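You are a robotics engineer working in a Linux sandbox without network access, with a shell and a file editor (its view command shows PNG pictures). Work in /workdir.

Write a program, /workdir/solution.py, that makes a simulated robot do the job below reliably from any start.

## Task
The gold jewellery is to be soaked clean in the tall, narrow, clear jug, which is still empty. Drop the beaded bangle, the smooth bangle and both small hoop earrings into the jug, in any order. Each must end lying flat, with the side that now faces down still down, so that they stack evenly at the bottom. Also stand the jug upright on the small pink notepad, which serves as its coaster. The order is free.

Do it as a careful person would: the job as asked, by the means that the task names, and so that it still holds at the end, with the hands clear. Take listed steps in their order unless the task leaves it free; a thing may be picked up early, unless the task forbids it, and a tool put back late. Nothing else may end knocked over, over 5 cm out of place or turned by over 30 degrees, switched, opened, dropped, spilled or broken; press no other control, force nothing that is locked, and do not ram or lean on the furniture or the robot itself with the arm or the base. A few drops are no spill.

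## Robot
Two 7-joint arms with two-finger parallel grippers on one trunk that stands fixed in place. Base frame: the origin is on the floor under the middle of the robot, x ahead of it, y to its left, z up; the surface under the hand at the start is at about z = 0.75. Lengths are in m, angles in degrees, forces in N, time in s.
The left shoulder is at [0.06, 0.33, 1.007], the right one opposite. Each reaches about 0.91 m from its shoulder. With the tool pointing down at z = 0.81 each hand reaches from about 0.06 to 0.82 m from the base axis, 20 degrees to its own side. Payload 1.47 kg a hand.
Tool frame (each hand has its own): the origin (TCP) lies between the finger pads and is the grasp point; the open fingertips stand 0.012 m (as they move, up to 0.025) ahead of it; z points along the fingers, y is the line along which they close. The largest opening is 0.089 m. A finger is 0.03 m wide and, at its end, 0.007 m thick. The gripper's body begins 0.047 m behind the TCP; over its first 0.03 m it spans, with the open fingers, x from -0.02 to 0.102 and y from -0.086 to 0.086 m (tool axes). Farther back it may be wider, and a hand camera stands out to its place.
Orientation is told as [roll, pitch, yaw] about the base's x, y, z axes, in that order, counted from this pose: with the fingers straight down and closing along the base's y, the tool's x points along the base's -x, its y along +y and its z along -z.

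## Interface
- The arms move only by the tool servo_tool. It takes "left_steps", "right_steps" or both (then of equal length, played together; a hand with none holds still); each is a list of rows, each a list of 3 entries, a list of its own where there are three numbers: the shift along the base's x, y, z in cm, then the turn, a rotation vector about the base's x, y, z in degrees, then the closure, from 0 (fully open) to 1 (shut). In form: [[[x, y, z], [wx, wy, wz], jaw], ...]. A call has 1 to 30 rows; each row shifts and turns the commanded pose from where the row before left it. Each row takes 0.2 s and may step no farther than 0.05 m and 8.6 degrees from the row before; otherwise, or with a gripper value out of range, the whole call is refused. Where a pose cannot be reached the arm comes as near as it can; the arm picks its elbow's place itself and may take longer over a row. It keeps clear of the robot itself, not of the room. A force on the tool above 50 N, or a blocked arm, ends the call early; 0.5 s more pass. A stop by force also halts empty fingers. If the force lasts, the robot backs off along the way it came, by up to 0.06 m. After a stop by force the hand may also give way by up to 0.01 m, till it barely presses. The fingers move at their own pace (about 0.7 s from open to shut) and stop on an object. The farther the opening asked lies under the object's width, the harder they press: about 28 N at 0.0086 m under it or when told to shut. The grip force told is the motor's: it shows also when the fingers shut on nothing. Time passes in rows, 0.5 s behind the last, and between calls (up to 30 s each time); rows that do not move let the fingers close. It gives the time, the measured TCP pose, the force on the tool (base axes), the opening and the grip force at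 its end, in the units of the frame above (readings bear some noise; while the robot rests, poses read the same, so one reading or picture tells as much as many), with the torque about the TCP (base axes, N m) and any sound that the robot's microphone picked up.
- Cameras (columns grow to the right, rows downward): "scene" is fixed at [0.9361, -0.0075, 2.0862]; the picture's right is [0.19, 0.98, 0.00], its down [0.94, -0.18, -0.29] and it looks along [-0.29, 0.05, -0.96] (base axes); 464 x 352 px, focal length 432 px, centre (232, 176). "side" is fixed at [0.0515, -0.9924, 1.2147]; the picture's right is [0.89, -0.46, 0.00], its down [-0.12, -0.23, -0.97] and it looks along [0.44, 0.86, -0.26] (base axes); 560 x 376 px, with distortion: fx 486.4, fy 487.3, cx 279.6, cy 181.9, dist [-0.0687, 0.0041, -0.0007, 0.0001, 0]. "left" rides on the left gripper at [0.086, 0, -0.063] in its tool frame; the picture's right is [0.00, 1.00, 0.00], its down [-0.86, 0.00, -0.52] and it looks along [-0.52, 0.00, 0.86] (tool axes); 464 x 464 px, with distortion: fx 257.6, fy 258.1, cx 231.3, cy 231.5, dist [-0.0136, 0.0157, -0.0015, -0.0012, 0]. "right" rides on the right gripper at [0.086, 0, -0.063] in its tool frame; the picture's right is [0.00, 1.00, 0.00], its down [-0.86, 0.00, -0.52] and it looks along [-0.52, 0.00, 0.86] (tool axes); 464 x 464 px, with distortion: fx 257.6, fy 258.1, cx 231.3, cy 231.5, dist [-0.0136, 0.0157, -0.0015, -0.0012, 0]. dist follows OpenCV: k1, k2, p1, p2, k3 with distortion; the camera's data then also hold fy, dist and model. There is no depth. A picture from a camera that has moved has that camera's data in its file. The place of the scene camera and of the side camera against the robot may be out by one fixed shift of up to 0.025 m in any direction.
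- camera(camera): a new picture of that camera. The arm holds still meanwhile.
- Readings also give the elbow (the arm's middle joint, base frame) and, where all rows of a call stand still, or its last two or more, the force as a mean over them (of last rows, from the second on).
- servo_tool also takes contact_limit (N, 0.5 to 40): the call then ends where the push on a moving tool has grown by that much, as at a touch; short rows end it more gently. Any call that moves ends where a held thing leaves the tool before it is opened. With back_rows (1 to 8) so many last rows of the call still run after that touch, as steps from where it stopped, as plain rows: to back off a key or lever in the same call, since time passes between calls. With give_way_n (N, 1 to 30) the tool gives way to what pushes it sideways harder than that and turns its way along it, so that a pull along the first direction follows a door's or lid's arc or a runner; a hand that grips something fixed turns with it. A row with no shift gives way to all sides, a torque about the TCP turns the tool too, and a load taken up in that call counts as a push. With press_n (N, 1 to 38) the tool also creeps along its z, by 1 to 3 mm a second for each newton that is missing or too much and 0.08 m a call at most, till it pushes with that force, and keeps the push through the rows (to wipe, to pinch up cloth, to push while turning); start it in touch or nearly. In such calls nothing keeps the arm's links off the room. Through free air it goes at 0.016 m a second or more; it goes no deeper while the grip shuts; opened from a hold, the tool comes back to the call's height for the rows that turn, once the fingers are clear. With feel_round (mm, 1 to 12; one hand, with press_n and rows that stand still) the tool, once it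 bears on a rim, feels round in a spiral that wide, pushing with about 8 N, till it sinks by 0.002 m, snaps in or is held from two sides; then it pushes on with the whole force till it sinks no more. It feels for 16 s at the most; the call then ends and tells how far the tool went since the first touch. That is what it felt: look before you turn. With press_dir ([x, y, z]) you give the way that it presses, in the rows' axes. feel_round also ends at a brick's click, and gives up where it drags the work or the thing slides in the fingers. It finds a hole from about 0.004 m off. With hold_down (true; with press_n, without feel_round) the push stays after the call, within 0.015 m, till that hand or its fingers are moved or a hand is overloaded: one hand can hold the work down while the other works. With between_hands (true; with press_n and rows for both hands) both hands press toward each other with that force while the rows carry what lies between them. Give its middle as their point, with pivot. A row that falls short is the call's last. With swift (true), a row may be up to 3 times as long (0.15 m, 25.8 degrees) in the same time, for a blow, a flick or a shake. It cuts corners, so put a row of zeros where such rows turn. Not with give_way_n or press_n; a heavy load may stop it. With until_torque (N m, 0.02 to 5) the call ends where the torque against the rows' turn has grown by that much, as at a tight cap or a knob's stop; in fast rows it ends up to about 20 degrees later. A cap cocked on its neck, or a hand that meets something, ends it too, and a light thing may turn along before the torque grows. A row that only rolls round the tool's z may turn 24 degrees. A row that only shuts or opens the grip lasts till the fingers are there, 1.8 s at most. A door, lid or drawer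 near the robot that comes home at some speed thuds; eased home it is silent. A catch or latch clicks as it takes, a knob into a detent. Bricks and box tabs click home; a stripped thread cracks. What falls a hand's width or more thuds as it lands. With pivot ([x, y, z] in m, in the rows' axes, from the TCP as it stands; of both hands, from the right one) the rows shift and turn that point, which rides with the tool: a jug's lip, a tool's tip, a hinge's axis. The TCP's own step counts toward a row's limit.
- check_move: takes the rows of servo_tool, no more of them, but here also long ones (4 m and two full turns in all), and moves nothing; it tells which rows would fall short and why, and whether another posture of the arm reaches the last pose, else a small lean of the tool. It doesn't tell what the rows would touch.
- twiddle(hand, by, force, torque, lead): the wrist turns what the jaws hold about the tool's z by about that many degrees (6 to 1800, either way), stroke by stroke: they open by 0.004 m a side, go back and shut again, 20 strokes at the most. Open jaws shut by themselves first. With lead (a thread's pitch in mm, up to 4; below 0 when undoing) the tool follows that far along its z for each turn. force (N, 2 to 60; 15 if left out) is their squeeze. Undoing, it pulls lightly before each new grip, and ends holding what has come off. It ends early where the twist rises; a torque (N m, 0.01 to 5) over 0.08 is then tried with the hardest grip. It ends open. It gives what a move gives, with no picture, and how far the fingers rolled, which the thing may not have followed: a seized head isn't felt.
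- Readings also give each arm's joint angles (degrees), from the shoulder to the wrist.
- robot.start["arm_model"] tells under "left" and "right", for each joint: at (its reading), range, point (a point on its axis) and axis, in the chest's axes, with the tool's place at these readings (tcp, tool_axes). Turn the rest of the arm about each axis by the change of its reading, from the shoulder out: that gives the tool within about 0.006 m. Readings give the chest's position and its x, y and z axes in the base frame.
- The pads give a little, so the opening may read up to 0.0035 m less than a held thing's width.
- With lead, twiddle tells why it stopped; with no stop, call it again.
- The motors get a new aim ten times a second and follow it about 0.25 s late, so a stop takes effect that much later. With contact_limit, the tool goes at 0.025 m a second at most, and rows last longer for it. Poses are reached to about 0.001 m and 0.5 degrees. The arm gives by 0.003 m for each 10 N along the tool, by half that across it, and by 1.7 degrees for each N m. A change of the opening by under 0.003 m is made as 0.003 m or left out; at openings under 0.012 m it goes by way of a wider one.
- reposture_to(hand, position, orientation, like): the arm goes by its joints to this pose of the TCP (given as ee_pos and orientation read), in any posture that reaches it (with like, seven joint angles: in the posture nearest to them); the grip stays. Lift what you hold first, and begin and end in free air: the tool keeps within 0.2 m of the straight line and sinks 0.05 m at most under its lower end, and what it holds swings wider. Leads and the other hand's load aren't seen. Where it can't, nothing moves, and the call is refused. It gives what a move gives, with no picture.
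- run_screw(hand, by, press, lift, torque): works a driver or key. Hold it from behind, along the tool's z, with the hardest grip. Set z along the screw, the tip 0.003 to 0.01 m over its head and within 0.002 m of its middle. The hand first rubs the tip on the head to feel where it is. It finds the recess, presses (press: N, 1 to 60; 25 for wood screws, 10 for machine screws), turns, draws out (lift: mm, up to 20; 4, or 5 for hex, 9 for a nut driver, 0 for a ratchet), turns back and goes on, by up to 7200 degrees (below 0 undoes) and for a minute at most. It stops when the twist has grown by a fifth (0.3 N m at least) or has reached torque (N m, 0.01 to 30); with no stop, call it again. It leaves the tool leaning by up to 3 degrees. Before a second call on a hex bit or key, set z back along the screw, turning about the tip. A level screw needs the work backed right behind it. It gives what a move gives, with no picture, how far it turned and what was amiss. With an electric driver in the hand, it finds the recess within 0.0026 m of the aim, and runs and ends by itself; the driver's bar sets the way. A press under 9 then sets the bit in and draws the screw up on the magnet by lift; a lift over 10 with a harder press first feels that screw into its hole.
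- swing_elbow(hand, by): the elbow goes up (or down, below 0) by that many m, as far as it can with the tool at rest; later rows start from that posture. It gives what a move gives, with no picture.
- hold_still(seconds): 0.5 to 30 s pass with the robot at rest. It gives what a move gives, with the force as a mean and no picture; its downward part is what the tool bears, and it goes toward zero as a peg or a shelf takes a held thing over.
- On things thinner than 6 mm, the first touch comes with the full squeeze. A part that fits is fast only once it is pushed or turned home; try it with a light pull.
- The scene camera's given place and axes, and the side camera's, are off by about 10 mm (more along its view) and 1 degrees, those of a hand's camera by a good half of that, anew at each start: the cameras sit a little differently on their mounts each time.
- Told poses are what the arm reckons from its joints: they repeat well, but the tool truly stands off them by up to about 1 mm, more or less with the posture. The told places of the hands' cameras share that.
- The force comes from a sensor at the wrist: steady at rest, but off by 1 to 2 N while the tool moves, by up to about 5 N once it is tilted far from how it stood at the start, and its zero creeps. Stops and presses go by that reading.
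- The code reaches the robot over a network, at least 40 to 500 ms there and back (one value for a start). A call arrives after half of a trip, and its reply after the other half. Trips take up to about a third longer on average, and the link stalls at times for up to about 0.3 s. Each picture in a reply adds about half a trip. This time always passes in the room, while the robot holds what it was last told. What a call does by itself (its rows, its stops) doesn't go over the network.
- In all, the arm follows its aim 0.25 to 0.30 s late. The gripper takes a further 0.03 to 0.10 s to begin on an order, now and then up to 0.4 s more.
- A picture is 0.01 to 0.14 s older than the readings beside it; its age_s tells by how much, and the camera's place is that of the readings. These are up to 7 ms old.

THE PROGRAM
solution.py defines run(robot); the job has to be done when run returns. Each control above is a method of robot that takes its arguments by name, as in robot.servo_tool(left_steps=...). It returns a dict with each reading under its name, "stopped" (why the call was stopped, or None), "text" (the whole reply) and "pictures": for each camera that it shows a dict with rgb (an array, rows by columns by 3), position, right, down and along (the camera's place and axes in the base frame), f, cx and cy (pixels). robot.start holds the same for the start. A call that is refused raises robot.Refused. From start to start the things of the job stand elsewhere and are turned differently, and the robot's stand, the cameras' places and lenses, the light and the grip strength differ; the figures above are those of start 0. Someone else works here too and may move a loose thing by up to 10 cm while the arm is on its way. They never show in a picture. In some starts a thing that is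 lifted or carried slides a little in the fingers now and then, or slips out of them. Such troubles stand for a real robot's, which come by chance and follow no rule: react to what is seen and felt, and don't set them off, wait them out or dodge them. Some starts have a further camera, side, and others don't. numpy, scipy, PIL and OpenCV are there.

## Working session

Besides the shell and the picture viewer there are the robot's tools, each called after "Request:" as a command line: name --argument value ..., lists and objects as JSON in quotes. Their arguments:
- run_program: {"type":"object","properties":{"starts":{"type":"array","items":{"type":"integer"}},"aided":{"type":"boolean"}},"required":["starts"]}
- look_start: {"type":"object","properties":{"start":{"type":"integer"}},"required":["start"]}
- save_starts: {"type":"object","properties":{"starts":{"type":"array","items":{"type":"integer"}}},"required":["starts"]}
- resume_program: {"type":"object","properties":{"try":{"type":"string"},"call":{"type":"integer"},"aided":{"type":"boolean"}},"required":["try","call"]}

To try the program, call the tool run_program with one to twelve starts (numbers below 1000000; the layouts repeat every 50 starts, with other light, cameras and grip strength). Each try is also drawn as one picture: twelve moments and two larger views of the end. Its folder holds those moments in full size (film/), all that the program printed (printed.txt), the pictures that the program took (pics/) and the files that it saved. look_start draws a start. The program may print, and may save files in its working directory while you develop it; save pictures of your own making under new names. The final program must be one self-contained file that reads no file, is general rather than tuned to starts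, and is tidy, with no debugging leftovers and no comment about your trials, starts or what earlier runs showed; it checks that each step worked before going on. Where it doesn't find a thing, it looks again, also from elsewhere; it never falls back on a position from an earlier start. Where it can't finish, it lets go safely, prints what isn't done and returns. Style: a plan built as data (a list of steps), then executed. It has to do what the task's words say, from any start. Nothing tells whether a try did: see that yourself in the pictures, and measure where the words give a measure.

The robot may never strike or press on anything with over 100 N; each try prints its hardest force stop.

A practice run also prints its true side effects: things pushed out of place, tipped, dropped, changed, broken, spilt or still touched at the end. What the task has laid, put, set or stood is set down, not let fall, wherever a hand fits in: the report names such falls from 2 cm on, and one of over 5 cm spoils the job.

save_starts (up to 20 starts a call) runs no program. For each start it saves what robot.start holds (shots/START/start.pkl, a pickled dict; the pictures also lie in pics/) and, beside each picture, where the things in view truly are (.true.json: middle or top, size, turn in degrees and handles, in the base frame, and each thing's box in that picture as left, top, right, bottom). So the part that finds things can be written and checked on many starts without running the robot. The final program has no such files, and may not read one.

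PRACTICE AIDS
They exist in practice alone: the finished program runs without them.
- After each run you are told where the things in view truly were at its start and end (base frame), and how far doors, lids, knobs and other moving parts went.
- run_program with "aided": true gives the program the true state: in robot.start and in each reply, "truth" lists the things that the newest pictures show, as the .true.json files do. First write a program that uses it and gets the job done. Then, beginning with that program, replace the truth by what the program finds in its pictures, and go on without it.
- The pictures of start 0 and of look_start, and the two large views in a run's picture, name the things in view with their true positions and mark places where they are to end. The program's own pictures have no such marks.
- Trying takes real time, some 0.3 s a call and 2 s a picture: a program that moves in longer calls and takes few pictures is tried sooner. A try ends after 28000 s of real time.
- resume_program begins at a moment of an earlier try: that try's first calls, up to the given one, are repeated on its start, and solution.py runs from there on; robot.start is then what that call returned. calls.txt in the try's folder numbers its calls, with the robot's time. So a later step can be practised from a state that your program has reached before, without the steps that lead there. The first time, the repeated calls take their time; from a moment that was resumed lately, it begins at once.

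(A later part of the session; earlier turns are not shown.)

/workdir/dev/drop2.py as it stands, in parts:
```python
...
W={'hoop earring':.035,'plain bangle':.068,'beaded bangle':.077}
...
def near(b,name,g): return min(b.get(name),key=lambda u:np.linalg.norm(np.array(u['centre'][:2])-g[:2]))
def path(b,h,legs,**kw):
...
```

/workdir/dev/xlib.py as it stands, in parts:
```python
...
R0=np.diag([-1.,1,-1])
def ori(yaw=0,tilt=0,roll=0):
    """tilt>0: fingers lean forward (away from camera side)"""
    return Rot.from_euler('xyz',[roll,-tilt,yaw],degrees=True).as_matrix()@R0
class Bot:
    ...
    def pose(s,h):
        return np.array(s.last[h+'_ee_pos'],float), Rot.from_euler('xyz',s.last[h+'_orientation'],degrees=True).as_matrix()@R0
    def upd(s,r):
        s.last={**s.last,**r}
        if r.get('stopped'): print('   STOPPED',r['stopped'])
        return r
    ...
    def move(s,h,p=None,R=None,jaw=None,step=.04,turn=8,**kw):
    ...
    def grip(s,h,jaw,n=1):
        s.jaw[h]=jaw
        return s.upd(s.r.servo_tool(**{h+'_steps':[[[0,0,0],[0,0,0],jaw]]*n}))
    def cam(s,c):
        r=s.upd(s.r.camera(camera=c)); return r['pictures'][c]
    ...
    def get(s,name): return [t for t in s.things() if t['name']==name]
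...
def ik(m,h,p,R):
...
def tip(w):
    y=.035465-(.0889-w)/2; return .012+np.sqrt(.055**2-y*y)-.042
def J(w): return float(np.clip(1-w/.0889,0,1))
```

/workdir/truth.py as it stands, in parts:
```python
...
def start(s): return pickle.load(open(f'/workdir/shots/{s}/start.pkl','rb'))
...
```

Request:
run_program --starts '[27,77]' --aided true

```text
start 27: the program ran to its end; ended at 185 s after 115 calls; force stops 0; side effects: none; picture: runs/021_start27/film.png
truly, at the start (base frame, m): beaded bangle middle [0.603, 0.112, 0.755], turned -163.0 degrees; jug top [0.538, -0.136, 0.758], turned -15.0 degrees; plain bangle middle [0.425, 0.289, 0.753], turned 13.0 degrees; hoop earring middle [0.556, 0.22, 0.752], turned 160.0 degrees; hoop earring middle [0.384, 0.04, 0.752], turned -157.0 degrees; water jug middle [0.561, -0.142, 0.855], turned -15.0 degrees; spiral notepad middle [0.791, 0.005, 0.754], turned 179.0 degrees; trinket dish middle [0.643, 0.365, 0.759], turned 0.0 degrees; scented candle middle [0.768, 0.247, 0.806], turned -40.0 degrees; notebook cover middle [0.49, -0.473, 0.757], turned to 0.0 degrees (shut 178.0, open 0.0)
truly, at the end (base frame, m): beaded bangle middle [0.603, 0.112, 0.755], turned -163.0 degrees; jug top [0.538, -0.136, 0.758], turned -15.0 degrees; plain bangle middle [0.425, 0.289, 0.753], turned 13.0 degrees; hoop earring middle [0.556, 0.22, 0.752], turned 160.0 degrees; hoop earring middle [0.463, 0.093, 0.752], turned -127.0 degrees; water jug middle [0.561, -0.142, 0.855], turned -15.0 degrees; spiral notepad middle [0.791, 0.005, 0.754], turned 179.0 degrees; trinket dish middle [0.643, 0.365, 0.759], turned 0.0 degrees; scented candle middle [0.768, 0.247, 0.806], turned -40.0 degrees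; notebook cover middle [0.49, -0.473, 0.757], turned to 0.0 degrees (shut 178.0, open 0.0); round tray middle [0.825, 0.288, 0.757], turned 0.0 degrees; scented candle middle [0.812, 0.342, 0.806], turned 0.0 degrees; ribbon marker middle [0.355, -0.546, 0.733]; scented candle middle [0.865, 0.268, 0.8], turned -75.0 degrees; green pen middle [0.513, -0.564, 0.763], turned -1.0 degrees
truly, parts that move: notebook cover turns from 178 (shut) to 0 (open) degrees: 0 at the start, 0 to 0 on the way, 0 at the end
repo right [ -4. -35.   0. 123.   0.  92. -94.] -> [ -4. -35.  -0. 123.   0.  92. -94.] err 0.0 dt 2.3
repo left [  30.  -10.   -0.   97.    0.   92. -130.] -> [  30.  -10.    0.   97.   -0.   92. -130.] err 0.0 dt 1.8
0.79
-20 (38,1)y1 (38,0)y4F3
-10 (25,-0)y3 (30,1)y8F3
-4 (16,-0)y0 (-10,1)y183F2FLIP
4 (-2,1)y183FLIP (16,0)y0F2
10 (9,1)y12 (6,-0)y0F2
15 (3,-4)y-7 (6,-3)y-5F2
20 (6,0)y2 (4,1)y4F2
25 (4,1)y-5 (5,2)y5F2
32 (6,-1)y0 (10,0)y1F3

start 77: the program ran to its end; ended at 187 s after 115 calls; force stops 0; side effects: none; picture: runs/021_start77/film.png
truly, at the start (base frame, m): beaded bangle middle [0.603, 0.112, 0.755], turned -163.0 degrees; jug top [0.538, -0.136, 0.758], turned -15.0 degrees; plain bangle middle [0.425, 0.289, 0.753], turned 13.0 degrees; hoop earring middle [0.556, 0.22, 0.752], turned 160.0 degrees; hoop earring middle [0.384, 0.04, 0.752], turned -157.0 degrees; water jug middle [0.561, -0.142, 0.855], turned -15.0 degrees; spiral notepad middle [0.791, 0.005, 0.754], turned 179.0 degrees; trinket dish middle [0.643, 0.365, 0.759], turned 0.0 degrees; scented candle middle [0.768, 0.247, 0.806], turned -40.0 degrees
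truly, at the end (base frame, m): beaded bangle middle [0.604, 0.112, 0.755], turned -163.0 degrees; jug top [0.538, -0.136, 0.758], turned -15.0 degrees; plain bangle middle [0.425, 0.289, 0.753], turned 13.0 degrees; hoop earring middle [0.556, 0.22, 0.752], turned 160.0 degrees; hoop earring middle [0.477, 0.093, 0.752], turned 129.0 degrees; water jug middle [0.561, -0.142, 0.855], turned -15.0 degrees; spiral notepad middle [0.791, 0.005, 0.754], turned 179.0 degrees; trinket dish middle [0.643, 0.365, 0.759], turned 0.0 degrees; scented candle middle [0.768, 0.247, 0.806], turned -40.0 degrees; notebook cover middle [0.49, -0.473, 0.757], turned to 0.0 degrees (shut 178.0, open 0.0); round tray middle [0.825, 0.288, 0.757], turned 0.0 degrees; scented candle middle [0.812, 0.342, 0.806], turned 0.0 degrees; scented candle middle [0.865, 0.268, 0.8], turned -75.0 degrees; ribbon marker middle [0.355, -0.546, 0.733]; green pen middle [0.513, -0.564, 0.763], turned -1.0 degrees
truly, parts that move: notebook cover turns from 178 (shut) to 0 (open) degrees: 0 at the start, 0 to 0 on the way, 0 at the end
repo right [ -4. -35.   0. 123.  -0.  92. -94.] -> [ -4. -35.   0. 123.   0.  92. -94.] err 0.0 dt 2.2
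repo left [  30.  -10.    0.   97.    0.   92. -130.] -> [  34.  -10.   -3.   97.   -1.   92. -129.] err 0.0 dt 1.8
0.83
-20 (52,-21)y107 (77,-32)y-86F2
-10 (43,18)y145 (81,4)y-3F2
-4 (22,3)y173FLIP (39,1)y177F2FLIP
4 (9,-0)y179FLIP (20,1)y181F2FLIP
10 (-10,16)y205FLIP (8,-0)y199F2FLIP
15 (14,-1)y1 (9,-1)y179F2FLIP
20 (13,0)y179FLIP (8,0)y0F3
25 (-16,-1)y181FLIP (8,-1)y5F2
32 (25,-18)y87FLIP (12,0)y179F2FLIP
```

```bash
cd /workdir && cat > dev/jug1.py <<'EOF'
def jugaxis(b):
    return np.array(b.get('jug')[0]['top'][:2])
def inside(b,c):
    out=[]
    for n in ['hoop earring','plain bangle','beaded bangle']:
        for t in b.get(n):
            d=np.array(t['centre'][:2])-c
            if np.linalg.norm(d)<.06 and t['centre'][2]<.95: out.append(f"{n[0]}({d[0]*1000:.0f},{d[1]*1000:.0f},{(t['centre'][2]-.758)*1000:.0f})t{t['tilt']}")
    return ' '.join(out)
def carry(b,name,pos,c,light,rel,off=(0,0),H=.962,gapdir=None,wopen=.0889,pre=0):
    h='left'
    for attempt in range(3):
        repo_q(b,h,[pos[0],pos[1]-.02,1.01],ori(70)); b.cam(h)
        T=[u for u in b.get(name) if np.linalg.norm(np.array(u['centre'][:2])-c)>.06]
        if not T: return 'lost'
        t=min(T,key=lambda u:np.linalg.norm(np.array(u['centre'][:2])-pos)); pos=np.array(t['centre'][:2])
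        w=W[name]; yaw=(t['yaw']+90+rel-30)%180+30 if name[0]=='h' else 70; R=ori(yaw); wo=min(.0889,w+.016)
        g=np.array([*pos,.75-.0035+tip(w)])
        repo_q(b,h,[*pos,.9],R)
        path(b,h,[(g+[0,0,.06],R,J(wo),.048),(g+[0,0,.012],R,J(wo),.03),(g,R,J(wo),.004)])
        b.grip(h,1); wr=b.last['left_grip_width']
        if light: b.grip(h,J(wr+.005)); b.grip(h,J(wr-.0007))
        jaw=b.jaw[h]; F=b.last['left_finger_force']
        y2=yaw if gapdir is None else (gapdir-t['yaw']+yaw+30)%360-30
        r=path(b,h,[(g+[0,0,.01],R,jaw,.01),(np.array([*pos,1.0]),R,jaw,.048),(np.array([.45,.05,1.0]),R,jaw,.048)]); b.cam(h)
        R2=ori(y2); repo_q(b,h,[*c,1.0],R2); b.cam(h)
        p=b.pose(h)[0]; me=min(b.get(name),key=lambda u:np.linalg.norm(np.array(u['centre'])-p)); d=np.array(me['centre'])-p
        if np.linalg.norm(d)>.04: b.grip(h,0); print('slip',name); continue
        c=jugaxis(b); tgt=np.array([*(c+off-d[:2]),H+tip(w)])
        if pre:
            ga=np.radians(me['yaw']); R3=Rot.from_rotvec(np.radians(pre)*np.array([-np.sin(ga),np.cos(ga),0])).as_matrix()@R2; tgt=tgt+(R2[:,2]-R3[:,2])*.0225; R2=R3
        path(b,h,[(np.r_[tgt[:2],max(tgt[2],.99)],R2,jaw,.02),(tgt,R2,jaw,.015),(tgt,R2,jaw,.015)])
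        me=min(b.get(name),key=lambda u:np.linalg.norm(np.array(u['centre'])-p)); d=np.array(me['centre'][:2])-c
        b.grip(h,J(wopen)); b.move(h,[*c,1.02],ori(y2))
        return f"{name[0]}@({d[0]*1000:.0f},{d[1]*1000:.0f})t{me['tilt']}F{F:.0f} -> {inside(b,c)}"
def repo_q(b,h,p,R):
    q,e=ik(b.r.start['arm_model'][h],h,np.array(p),R)
    b.upd(b.r.reposture_to(hand=h,position=list(map(float,p)),orientation=Rot.from_matrix(R@R0).as_euler('xyz',degrees=True).tolist(),like=q.tolist()))
def begin(robot):
    b=Bot(robot); h='left'
    p,R=b.pose('right'); b.move('right',[p[0],p[1],1.12]); repo_q(b,'right',[.35,-.35,1.12],ori(-90))
    repo_q(b,h,[.46,.05,1.15],ori(10)); b.cam(h)
    seed=int(abs(robot.start['pictures']['scene']['position'].sum())*1e5) if hasattr(robot.start['pictures']['scene']['position'],'sum') else int(abs(sum(robot.start['pictures']['scene']['position']))*1e5)
    return b,np.random.default_rng(seed)
POS={'P':('plain bangle',(.425,.289)),'B':('beaded bangle',(.603,.112)),'E':('hoop earring',(.384,.04)),'F':('hoop earring',(.556,.22))}
EOF
cat > dev/e14.py <<'EOF'
def run(robot):
    b,rng=begin(robot); c=np.array([.538,-.136])
    order=['EFPB','PBEF','BPEF','EFBP'][rng.integers(4)]; print(order)
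    for k in order:
        name,pos=POS[k]; kw={}
        if k in 'EF':
            s=1 if k=='E' else -1
            kw=dict(gapdir=0 if k=='E' else 180)
            if order[0]=='E': kw.update(off=np.array([s*.012,0]),H=.935,wopen=.043)
            else: kw.update(off=np.array([-s*.004,0]),H=.935,wopen=.043)
        print(carry(b,name,np.array(pos),c,light=k in 'PB',rel=90,**kw))
EOF
cat dev/xlib.py dev/drop2.py dev/jug1.py dev/e14.py > solution.py
```

```text
(no output)
```

Request:
run_program --starts '[127,177]' --aided true

```text
start 127: the program ran to its end; ended at 100 s after 56 calls; force stops 1, the hardest at 50 N; side effects: none; picture: runs/022_start127/film.png
truly, at the start (base frame, m): beaded bangle middle [0.603, 0.112, 0.755], turned -163.0 degrees; jug top [0.538, -0.136, 0.758], turned -15.0 degrees; plain bangle middle [0.425, 0.289, 0.753], turned 13.0 degrees; hoop earring middle [0.556, 0.22, 0.752], turned 160.0 degrees; hoop earring middle [0.384, 0.04, 0.752], turned -157.0 degrees; water jug middle [0.561, -0.142, 0.855], turned -15.0 degrees; spiral notepad middle [0.791, 0.005, 0.754], turned 179.0 degrees
truly, at the end (base frame, m): beaded bangle middle [0.539, -0.134, 0.769], turned -165.0 degrees; jug top [0.538, -0.136, 0.758], turned -15.0 degrees; plain bangle middle [0.537, -0.136, 0.761], turned 9.0 degrees; hoop earring middle [0.529, -0.134, 0.763], turned -174.0 degrees; hoop earring middle [0.541, -0.136, 0.76], turned 16.0 degrees; water jug middle [0.561, -0.142, 0.855], turned -15.0 degrees; spiral notepad middle [0.791, 0.005, 0.754], turned 179.0 degrees; notebook cover middle [0.49, -0.473, 0.757], turned to 0.0 degrees (shut 178.0, open 0.0); ribbon marker middle [0.355, -0.546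, 0.733]; green pen middle [0.513, -0.564, 0.763], turned -1.0 degrees
truly, parts that move: notebook cover turns from 178 (shut) to 0 (open) degrees: 0 at the start, 0 to 0 on the way, 0 at the end
PBEF
   STOPPED stopped in row 1 (left hand): the force on the tool passed its limit at 50 N (the readings are from after the stop); the commanded pose is now the measured one
p@(-1,-1)t0F2 -> p(-1,-1,3)t0
b@(0,0)t0F1 -> p(-1,-1,3)t0 b(0,0,11)t0
h@(-4,0)t0F28 -> h(3,1,2)t0 p(0,-1,3)t0 b(2,1,11)t1
h@(3,1)t0F28 -> h(-9,2,5)t12 h(3,0,2)t0 p(-1,0,3)t0 b(1,2,11)t1

start 177: the program ran to its end; ended at 93 s after 56 calls; force stops 0; side effects: none; picture: runs/022_start177/film.png
truly, at the start (base frame, m): beaded bangle middle [0.603, 0.112, 0.755], turned -163.0 degrees; jug top [0.538, -0.136, 0.758], turned -15.0 degrees; plain bangle middle [0.425, 0.289, 0.753], turned 13.0 degrees; hoop earring middle [0.556, 0.22, 0.752], turned 160.0 degrees; hoop earring middle [0.384, 0.04, 0.752], turned -157.0 degrees; water jug middle [0.561, -0.142, 0.855], turned -15.0 degrees; spiral notepad middle [0.791, 0.005, 0.754], turned 179.0 degrees; trinket dish middle [0.643, 0.365, 0.759], turned 0.0 degrees; scented candle middle [0.768, 0.247, 0.806], turned -40.0 degrees
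truly, at the end (base frame, m): beaded bangle middle [0.539, -0.136, 0.763], turned -166.0 degrees; jug top [0.538, -0.136, 0.758], turned -15.0 degrees; plain bangle middle [0.537, -0.135, 0.772], turned 8.0 degrees; hoop earring middle [0.564, -0.165, 0.769], turned 128.0 degrees; hoop earring middle [0.541, -0.137, 0.76], turned 9.0 degrees; water jug middle [0.561, -0.142, 0.855], turned -15.0 degrees; spiral notepad middle [0.791, 0.005, 0.754], turned 179.0 degrees; scented candle middle [0.768, 0.247, 0.806], turned -40.0 degrees; trinket dish middle [0.643, 0.365, 0.759], turned 0.0 degrees; scented candle middle [0.812, 0.342, 0.806], turned 0.0 degrees; round tray middle [0.825, 0.288, 0.757], turned 0.0 degrees; scented candle middle [0.865, 0.268, 0.8], turned -75.0 degrees; notebook cover middle [0.49, -0.473, 0.757], turned to 0.0 degrees (shut 178.0, open 0.0); ribbon marker middle [0.355, -0.546, 0.733]; green pen middle [0.513, -0.564, 0.763], turned -1.0 degrees
truly, parts that move: notebook cover turns from 178 (shut) to 0 (open) degrees: 0 at the start, 0 to 0 on the way, 0 at the end
BPEF
b@(-1,1)t0F1 -> b(0,1,5)t0
p@(0,-1)t0F3 -> p(0,-1,14)t0 b(0,1,5)t0
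h@(-4,-1)t4F26 -> h(3,-1,2)t0 p(1,-2,14)t0 b(2,0,5)t0
   STOPPED stopped (left hand): the held thing left the tool; the commanded pose is now the measured one
slip hoop earring
lost
```

```bash
cd /workdir && head -24 runs/022_start127/calls.txt | cut -c1-250; sed -i "s/if r.get('stopped'): print('   STOPPED',r\['stopped'\])/if r.get('stopped'): print('   STOPPED',r['time'],r['stopped'][:75],r['left_ee_pos'],r['left_contact_force'])/" dev/xlib.py; cat dev/xlib.py dev/drop2.py dev/jug1.py dev/e14.py > solution.py
```

```text
1 1.2 s servo_tool
2 3.6 s reposture_to
3 5.8 s reposture_to
4 6.2 s camera
5 8.5 s reposture_to
6 8.9 s camera
7 10.7 s reposture_to
8 13.3 s servo_tool
9 14.8 s servo_tool
10 16.1 s servo_tool
11 17.4 s servo_tool
12 21.6 s servo_tool
13 22.1 s camera
14 24.8 s reposture_to
15 25.1 s camera
16 27.6 s servo_tool
17 29.1 s servo_tool
18 30.2 s servo_tool
19 32.3 s reposture_to
20 32.7 s camera
21 34.5 s reposture_to
22 37.0 s servo_tool
23 39.0 s servo_tool
24 40.8 s servo_tool
```

Request:
run_program --starts '[227,277,327,377,427,477,527,577]' --aided true

```text
start 227: the program crashed; ended at 23 s after 15 calls; force stops 0; side effects: plain bangle is still touched; picture: runs/023_start227/film.png
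truly, at the start (base frame, m): beaded bangle middle [0.603, 0.112, 0.755], turned -163.0 degrees; plain bangle middle [0.425, 0.289, 0.753], turned 13.0 degrees; hoop earring middle [0.556, 0.22, 0.752], turned 160.0 degrees; hoop earring middle [0.384, 0.04, 0.752], turned -157.0 degrees; water jug middle [0.561, -0.142, 0.855], turned -15.0 degrees; spiral notepad middle [0.791, 0.005, 0.754], turned 179.0 degrees; trinket dish middle [0.643, 0.365, 0.759], turned 0.0 degrees; notebook cover middle [0.49, -0.473, 0.757], turned to 0.0 degrees (shut 178.0, open 0.0)
truly, at the end (base frame, m): beaded bangle middle [0.603, 0.112, 0.755], turned -163.0 degrees; plain bangle middle [0.537, -0.136, 0.982], turned 12.0 degrees; hoop earring middle [0.556, 0.22, 0.752], turned 160.0 degrees; hoop earring middle [0.384, 0.04, 0.752], turned -157.0 degrees; water jug middle [0.561, -0.142, 0.855], turned -15.0 degrees; spiral notepad middle [0.791, 0.005, 0.754], turned 179.0 degrees; notebook cover middle [0.49, -0.473, 0.757], turned to 0.0 degrees (shut 178.0, open 0.0); ribbon marker middle [0.355, -0.546, 0.733]; green pen middle [0.513, -0.564, 0.763], turned -1.0 degrees; soft leather tie belt middle [0.807, -0.412, 0.768], its own corners [[0.794, -0.428, 0.779], [0.819, -0.397, 0.776], [0.812, -0.393, 0.754], [0.787, -0.423, 0.754]], 8% lying open
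truly, parts that move: notebook cover turns from 178 (shut) to 0 (open) degrees: 0 at the start, 0 to 0 on the way, 0 at the end
PBEF
Traceback (most recent call last):
  File "solution.py", line 189, in run
    print(carry(b,name,np.array(pos),c,light=k in 'PB',rel=90,**kw))
          ~~~~~^^^^^^^^^^^^^^^^^^^^^^^^^^^^^^^^^^^^^^^^^^^^^^^^^^^^
  File "solution.py", line 162, in carry
    c=jugaxis(b); tgt=np.array([*(c+off-d[:2]),H+tip(w)])
  File "solution.py", line 135, in jugaxis
    return np.array(b.get('jug')[0]['top'][:2])
                    ~~~~~~~~~~~~^^^
IndexError: list index out of range

start 277: the program ran to its end; ended at 89 s after 56 calls; force stops 0; side effects: none; picture: runs/023_start277/film.png
truly, at the start (base frame, m): beaded bangle middle [0.603, 0.112, 0.755], turned -163.0 degrees; jug top [0.538, -0.136, 0.758], turned -15.0 degrees; plain bangle middle [0.425, 0.289, 0.753], turned 13.0 degrees; hoop earring middle [0.556, 0.22, 0.752], turned 160.0 degrees; hoop earring middle [0.384, 0.04, 0.752], turned -157.0 degrees; water jug middle [0.561, -0.142, 0.855], turned -15.0 degrees; spiral notepad middle [0.791, 0.005, 0.754], turned 179.0 degrees; notebook cover middle [0.49, -0.473, 0.757], turned to 0.0 degrees (shut 178.0, open 0.0); trinket dish middle [0.643, 0.365, 0.759], turned 0.0 degrees
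truly, at the end (base frame, m): beaded bangle middle [0.547, -0.137, 0.769], turned -166.0 degrees; jug top [0.538, -0.136, 0.758], turned -15.0 degrees; plain bangle middle [0.546, -0.137, 0.761], turned 8.0 degrees; hoop earring middle [0.548, -0.144, 0.764], turned -100.0 degrees; hoop earring middle [0.546, -0.135, 0.76], turned -3.0 degrees; water jug middle [0.561, -0.142, 0.855], turned -15.0 degrees; spiral notepad middle [0.791, 0.005, 0.754], turned 179.0 degrees; notebook cover middle [0.49, -0.473, 0.757], turned to 0.0 degrees (shut 178.0, open 0.0); ribbon marker middle [0.355, -0.546, 0.733]; green pen middle [0.513, -0.564, 0.763], turned -1.0 degrees
truly, parts that move: notebook cover turns from 178 (shut) to 0 (open) degrees: 0 at the start, 0 to 0 on the way, 0 at the end
PBEF
p@(0,0)t0F2 -> p(0,0,3)t0
b@(-1,1)t0F1 -> p(0,0,3)t0 b(-1,1,11)t0
h@(-4,1)t0F26 -> h(11,0,2)t0 p(3,0,3)t0 b(2,1,11)t0
h@(4,1)t94F28 -> h(10,-8,6)t3 h(8,1,2)t0 p(8,-1,3)t0 b(9,-1,11)t0

start 327: the program ran to its end; ended at 111 s after 66 calls; force stops 0; side effects: none; picture: runs/023_start327/film.png
truly, at the start (base frame, m): beaded bangle middle [0.603, 0.112, 0.755], turned -163.0 degrees; jug top [0.538, -0.136, 0.758], turned -15.0 degrees; plain bangle middle [0.425, 0.289, 0.753], turned 13.0 degrees; hoop earring middle [0.556, 0.22, 0.752], turned 160.0 degrees; hoop earring middle [0.384, 0.04, 0.752], turned -157.0 degrees; water jug middle [0.561, -0.142, 0.855], turned -15.0 degrees; spiral notepad middle [0.791, 0.005, 0.754], turned 179.0 degrees; trinket dish middle [0.643, 0.365, 0.759], turned 0.0 degrees; notebook cover middle [0.49, -0.473, 0.757], turned to 0.0 degrees (shut 178.0, open 0.0)
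truly, at the end (base frame, m): beaded bangle middle [0.538, -0.135, 0.773], turned -165.0 degrees; plain bangle middle [0.54, -0.135, 0.764], turned 8.0 degrees; hoop earring middle [0.553, -0.131, 0.764], turned -10.0 degrees; hoop earring middle [0.536, -0.116, 0.76], turned -68.0 degrees; water jug middle [0.561, -0.142, 0.855], turned -15.0 degrees; spiral notepad middle [0.791, 0.005, 0.754], turned 179.0 degrees; notebook cover middle [0.49, -0.473, 0.757], turned to 0.0 degrees (shut 178.0, open 0.0); ribbon marker middle [0.355, -0.546, 0.733]; green pen middle [0.513, -0.564, 0.763], turned -1.0 degrees
truly, parts that move: notebook cover turns from 178 (shut) to 0 (open) degrees: 0 at the start, 0 to 0 on the way, 0 at the end
EFPB
   STOPPED 24.3 stopped (left hand): the held thing left the tool; the commanded pose is no [0.5362, -0.1238, 1.0047] [0.0, -0.5, -0.3]
slip hoop earring
   STOPPED 40.8 stopped (left hand): the held thing left the tool; the commanded pose is no [0.467, 0.0262, 1.0054] [-0.1, -0.6, -0.1]
slip hoop earring
h@(12,0)t180F27 -> h(18,1,4)t171 h(-2,20,2)t180
lost
p@(0,0)t0F2 -> h(16,3,4)t172 h(-2,20,2)t180 p(1,0,7)t8
b@(-1,0)t0F1 -> h(15,5,6)t166 h(-2,20,2)t180 p(2,1,6)t6 b(0,1,15)t6

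start 377: the program crashed; ended at 30 s after 15 calls; force stops 0; side effects: bead bangle is still touched; picture: runs/023_start377/film.png
truly, at the start (base frame, m): beaded bangle middle [0.603, 0.112, 0.755], turned -163.0 degrees; plain bangle middle [0.425, 0.289, 0.753], turned 13.0 degrees; hoop earring middle [0.556, 0.22, 0.752], turned 160.0 degrees; hoop earring middle [0.384, 0.04, 0.752], turned -157.0 degrees; water jug middle [0.561, -0.142, 0.855], turned -15.0 degrees; spiral notepad middle [0.791, 0.005, 0.754], turned 179.0 degrees; trinket dish middle [0.643, 0.365, 0.759], turned 0.0 degrees; notebook cover middle [0.49, -0.473, 0.757], turned to 0.0 degrees (shut 178.0, open 0.0); scented candle middle [0.768, 0.247, 0.806], turned -40.0 degrees
truly, at the end (base frame, m): beaded bangle middle [0.538, -0.136, 0.988], turned -164.0 degrees; plain bangle middle [0.425, 0.289, 0.753], turned 13.0 degrees; hoop earring middle [0.556, 0.22, 0.752], turned 160.0 degrees; hoop earring middle [0.384, 0.04, 0.752], turned -157.0 degrees; water jug middle [0.561, -0.142, 0.855], turned -15.0 degrees; spiral notepad middle [0.791, 0.005, 0.754], turned 179.0 degrees; notebook cover middle [0.49, -0.473, 0.757], turned to 0.0 degrees (shut 178.0, open 0.0); ribbon marker middle [0.355, -0.546, 0.733]; green pen middle [0.513, -0.564, 0.763], turned -1.0 degrees
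truly, parts that move: notebook cover turns from 178 (shut) to 0 (open) degrees: 0 at the start, 0 to 0 on the way, 0 at the end
BPEF
Traceback (most recent call last):
  File "solution.py", line 189, in run
    print(carry(b,name,np.array(pos),c,light=k in 'PB',rel=90,**kw))
          ~~~~~^^^^^^^^^^^^^^^^^^^^^^^^^^^^^^^^^^^^^^^^^^^^^^^^^^^^
  File "solution.py", line 162, in carry
    c=jugaxis(b); tgt=np.array([*(c+off-d[:2]),H+tip(w)])
  File "solution.py", line 135, in jugaxis
    return np.array(b.get('jug')[0]['top'][:2])
                    ~~~~~~~~~~~~^^^
IndexError: list index out of range

start 427: the program ran to its end; ended at 84 s after 56 calls; force stops 1, the hardest at 50 N; side effects: none; picture: runs/023_start427/film.png
truly, at the start (base frame, m): beaded bangle middle [0.603, 0.112, 0.755], turned -163.0 degrees; jug top [0.538, -0.136, 0.758], turned -15.0 degrees; plain bangle middle [0.425, 0.289, 0.753], turned 13.0 degrees; hoop earring middle [0.556, 0.22, 0.752], turned 160.0 degrees; hoop earring middle [0.384, 0.04, 0.752], turned -157.0 degrees; water jug middle [0.561, -0.142, 0.855], turned -15.0 degrees; spiral notepad middle [0.791, 0.005, 0.754], turned 179.0 degrees; trinket dish middle [0.643, 0.365, 0.759], turned 0.0 degrees; scented candle middle [0.768, 0.247, 0.806], turned -40.0 degrees
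truly, at the end (base frame, m): beaded bangle middle [0.538, -0.136, 0.763], turned -165.0 degrees; jug top [0.538, -0.136, 0.758], turned -15.0 degrees; plain bangle middle [0.54, -0.135, 0.772], turned 11.0 degrees; hoop earring middle [0.53, -0.135, 0.763], turned -180.0 degrees; hoop earring middle [0.545, -0.133, 0.76], turned 24.0 degrees; water jug middle [0.561, -0.142, 0.855], turned -15.0 degrees; spiral notepad middle [0.791, 0.005, 0.754], turned 179.0 degrees; notebook cover middle [0.49, -0.473, 0.757], turned to 0.0 degrees (shut 178.0, open 0.0); ribbon marker middle [0.355, -0.546, 0.733]; green pen middle [0.513, -0.564, 0.763], turned -1.0 degrees
truly, parts that move: notebook cover turns from 178 (shut) to 0 (open) degrees: 0 at the start, 0 to 0 on the way, 0 at the end
BPEF
b@(0,0)t0F1 -> b(0,0,5)t0
   STOPPED 31.7 stopped in row 1 (left hand): the force on the tool passed its limit at 50  [0.4259, 0.2886, 0.7696] [-0.4, 0.7, 1.2]
p@(0,0)t0F3 -> p(0,1,14)t0 b(0,0,5)t0
h@(-4,0)t0F28 -> h(7,3,2)t0 p(2,0,14)t1 b(0,0,5)t0
h@(4,0)t0F28 -> h(-8,1,5)t11 h(7,3,2)t0 p(2,1,14)t1 b(0,0,5)t0

start 477: the program crashed; ended at 57 s after 39 calls; force stops 0; side effects: none; picture: runs/023_start477/film.png
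truly, at the start (base frame, m): beaded bangle middle [0.603, 0.112, 0.755], turned -163.0 degrees; jug top [0.538, -0.136, 0.758], turned -15.0 degrees; plain bangle middle [0.425, 0.289, 0.753], turned 13.0 degrees; hoop earring middle [0.556, 0.22, 0.752], turned 160.0 degrees; hoop earring middle [0.384, 0.04, 0.752], turned -157.0 degrees; water jug middle [0.561, -0.142, 0.855], turned -15.0 degrees; spiral notepad middle [0.791, 0.005, 0.754], turned 179.0 degrees; trinket dish middle [0.643, 0.365, 0.759], turned 0.0 degrees
truly, at the end (base frame, m): beaded bangle middle [0.604, 0.117, 0.755], turned -164.0 degrees; jug top [0.538, -0.136, 0.758], turned -15.0 degrees; plain bangle middle [0.425, 0.289, 0.753], turned 13.0 degrees; hoop earring middle [0.572, -0.136, 0.76], turned -1.0 degrees; hoop earring middle [0.756, 0.127, 0.752], turned 81.0 degrees; water jug middle [0.561, -0.142, 0.855], turned -15.0 degrees; spiral notepad middle [0.791, 0.005, 0.754], turned 179.0 degrees; scented candle middle [0.768, 0.247, 0.806], turned -40.0 degrees; trinket dish middle [0.643, 0.365, 0.759], turned 0.0 degrees; scented candle middle [0.812, 0.342, 0.806], turned 0.0 degrees; round tray middle [0.825, 0.288, 0.757], turned 0.0 degrees; scented candle middle [0.865, 0.268, 0.8], turned -75.0 degrees; notebook cover middle [0.49, -0.473, 0.757], turned to 0.0 degrees (shut 178.0, open 0.0); ribbon marker middle [0.355, -0.546, 0.733]; green pen middle [0.513, -0.564, 0.763], turned -1.0 degrees
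truly, parts that move: notebook cover turns from 178 (shut) to 0 (open) degrees: 0 at the start, 0 to 0 on the way, 0 at the end
EFBP
   STOPPED 21.2 stopped (left hand): the held thing left the tool; the commanded pose is no [0.5189, -0.0684, 1.0169] [-0.4, -0.3, 0.0]
slip hoop earring
   STOPPED 34.7 stopped (left hand): the held thing left the tool; the commanded pose is no [0.4646, 0.0292, 1.0042] [-0.3, -0.6, 0.3]
slip hoop earring
h@(11,0)t180F28 -> h(34,0,2)t180
Traceback (most recent call last):
  File "solution.py", line 189, in run
    print(carry(b,name,np.array(pos),c,light=k in 'PB',rel=90,**kw))
          ~~~~~^^^^^^^^^^^^^^^^^^^^^^^^^^^^^^^^^^^^^^^^^^^^^^^^^^^^
  File "solution.py", line 152, in carry
    repo_q(b,h,[*pos,.9],R)
    ~~~~~~^^^^^^^^^^^^^^^^^
  File "solution.py", line 171, in repo_q
    b.upd(b.r.reposture_to(hand=h,position=list(map(float,p)),orientation=Rot.from_matrix(R@R0).as_euler('xyz',degrees=True).tolist(),like=q.tolist()))
          ~~~~~~~~~~~~~~~~^^^^^^^^^^^^^^^^^^^^^^^^^^^^^^^^^^^^^^^^^^^^^^^^^^^^^^^^^^^^^^^^^^^^^^^^^^^^^^^^^^^^^^^^^^^^^^^^^^^^^^^^^^^^^^^^^^^^^^^^^^^^
Refused: it found no way there; nothing moved

start 527: the program ran to its end; ended at 95 s after 56 calls; force stops 0; side effects: none; picture: runs/023_start527/film.png
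truly, at the start (base frame, m): beaded bangle middle [0.603, 0.112, 0.755], turned -163.0 degrees; jug top [0.538, -0.136, 0.758], turned -15.0 degrees; plain bangle middle [0.425, 0.289, 0.753], turned 13.0 degrees; hoop earring middle [0.556, 0.22, 0.752], turned 160.0 degrees; hoop earring middle [0.384, 0.04, 0.752], turned -157.0 degrees; water jug middle [0.561, -0.142, 0.855], turned -15.0 degrees; spiral notepad middle [0.791, 0.005, 0.754], turned 179.0 degrees; trinket dish middle [0.643, 0.365, 0.759], turned 0.0 degrees; scented candle middle [0.768, 0.247, 0.806], turned -40.0 degrees; scented candle middle [0.812, 0.342, 0.806], turned 0.0 degrees; notebook cover middle [0.49, -0.473, 0.757], turned to 0.0 degrees (shut 178.0, open 0.0)
truly, at the end (base frame, m): beaded bangle middle [0.536, -0.135, 0.763], turned -164.0 degrees; plain bangle middle [0.537, -0.136, 0.772], turned 10.0 degrees; hoop earring middle [0.537, -0.131, 0.76], turned -132.0 degrees; hoop earring middle [0.536, -0.174, 0.77], turned 34.0 degrees; water jug middle [0.561, -0.142, 0.855], turned -14.0 degrees; spiral notepad middle [0.791, 0.005, 0.754], turned 179.0 degrees; notebook cover middle [0.49, -0.473, 0.757], turned to 0.0 degrees (shut 178.0, open 0.0); ribbon marker middle [0.355, -0.546, 0.733]; green pen middle [0.513, -0.564, 0.763], turned -1.0 degrees
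truly, parts that move: notebook cover turns from 178 (shut) to 0 (open) degrees: 0 at the start, 0 to 0 on the way, 0 at the end
BPEF
b@(0,0)t0F0 -> b(0,0,5)t0
p@(-1,-1)t0F2 -> p(-1,-1,14)t0 b(0,0,5)t0
h@(-5,0)t5F28 -> h(-2,-38,12)t141 p(-1,-2,14)t0 b(0,0,5)t0
h@(4,1)t10F27 -> h(-1,5,2)t0 h(-2,-38,12)t142 p(-1,0,14)t0 b(-2,1,5)t0

start 577: the program ran to its end; ended at 91 s after 56 calls; force stops 0; side effects: none; picture: runs/023_start577/film.png
truly, at the start (base frame, m): beaded bangle middle [0.603, 0.112, 0.755], turned -163.0 degrees; jug top [0.538, -0.136, 0.758], turned -15.0 degrees; plain bangle middle [0.425, 0.289, 0.753], turned 13.0 degrees; hoop earring middle [0.556, 0.22, 0.752], turned 160.0 degrees; hoop earring middle [0.384, 0.04, 0.752], turned -157.0 degrees; water jug middle [0.561, -0.142, 0.855], turned -15.0 degrees; spiral notepad middle [0.791, 0.005, 0.754], turned 179.0 degrees; trinket dish middle [0.643, 0.365, 0.759], turned 0.0 degrees
truly, at the end (base frame, m): beaded bangle middle [0.537, -0.136, 0.763], turned -166.0 degrees; jug top [0.538, -0.136, 0.758], turned -15.0 degrees; plain bangle middle [0.538, -0.136, 0.772], turned 8.0 degrees; hoop earring middle [0.531, -0.14, 0.763], turned 169.0 degrees; hoop earring middle [0.545, -0.134, 0.76], turned 19.0 degrees; water jug middle [0.561, -0.142, 0.855], turned -15.0 degrees; spiral notepad middle [0.791, 0.005, 0.754], turned 179.0 degrees; notebook cover middle [0.49, -0.473, 0.757], turned to 0.0 degrees (shut 178.0, open 0.0); ribbon marker middle [0.355, -0.546, 0.733]; green pen middle [0.513, -0.564, 0.763], turned -1.0 degrees
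truly, parts that move: notebook cover turns from 178 (shut) to 0 (open) degrees: 0 at the start, 0 to 0 on the way, 0 at the end
BPEF
b@(0,1)t0F0 -> b(0,1,5)t0
p@(-1,-1)t0F3 -> p(-1,-1,14)t0 b(0,1,5)t0
h@(-4,0)t0F28 -> h(6,2,2)t0 p(1,0,14)t0 b(0,1,5)t0
h@(4,0)t0F26 -> h(-7,-4,5)t11 h(7,2,2)t0 p(0,0,14)t0 b(-1,0,5)t0
```

```bash
cd /workdir && cat > dev/e15.py <<'EOF'
def hold(b,name,pos,light,rel):
    h='left'; t=near(b,name,pos); pos=np.array(t['centre'][:2])
    if not(.37<pos[0]<.68 and -.03<pos[1]<.27): return pos,'gone'
    w=W[name]; yaw=(t['yaw']+90+rel-30)%180+30 if name[0]=='h' else 70; R=ori(yaw); wo=min(.0889,w+.01)
    g=np.array([*pos,.75+tip(wo)]); C=np.array([.47,.10]) if name[0]=='h' else np.array([.6,.14])
    path(b,h,[(np.array([*b.pose(h)[0][:2],.82]),b.pose(h)[1],b.jaw[h],.048),(g+[0,0,.04],R,J(wo),.048),(g+[0,0,.004],R,J(wo),.03)])
    path(b,h,[(g-[0,0,.005],R,J(wo),.002)],contact_limit=4); z=b.pose(h)[0][2]-g[2]
    b.grip(h,1); wr=b.last['left_grip_width']; Fz=b.last['left_contact_force'][2]
    if light: b.grip(h,J(wr+.005)); b.grip(h,J(wr-.0007))
    jaw=b.jaw[h]; F=b.last['left_finger_force']; up=np.array([*C,g[2]+.025]); out=f'[{z*1000:.1f} N{Fz:.0f} F{F:.0f}]'
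    r=path(b,h,[(g+[0,0,.01],R,jaw,.01),(up,R,jaw,.03)]+[(up+[0,.05,0],ori(yaw+15),jaw,.025),(up+[0,-.03,0],ori(yaw-10),jaw,.025)]*3+[(up,R,jaw,.03)])
    me=near(b,name,C); d=b.pose(h)[0][2]-me['centre'][2]
    out+='LOST' if d>.035 else f"{(tip(wr)-d)*1000:.1f}t{min(me['tilt'],180-me['tilt'])}"
    path(b,h,[(np.array([*b.pose(h)[0][:2],g[2]+.004]),R,jaw,.02)]); b.grip(h,J(wo))
    return np.array(near(b,name,C)['centre'][:2]),out
def run(robot):
    global print
    P=print
    b,rng=begin(robot); res={}
    repo_q(b,'left',[.47,.1,1.0],ori(90)); b.cam('left')
    pos={'hoop earring':np.array([.384,.04]),'beaded bangle':np.array([.6,.11])}
    print=lambda *a:None
    for k in range(4):
        for name,light,rel in [('hoop earring',0,90),('hoop earring',1,90),('hoop earring',0,0),('hoop earring',1,0),('beaded bangle',1,0)]:
            pos[name],s=hold(b,name,pos[name],light,rel); res.setdefault(f'{name[0]}{"L" if light else "F"}{rel}',[]).append(s)
    for k,v in res.items(): P(k,' '.join(v))
EOF
cat dev/xlib.py dev/drop2.py dev/jug1.py dev/e15.py | sed 's/    global print/    import builtins; global print/; s/    P=print$/    P=builtins.print/' > solution.py
```

```text
(no output)
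```

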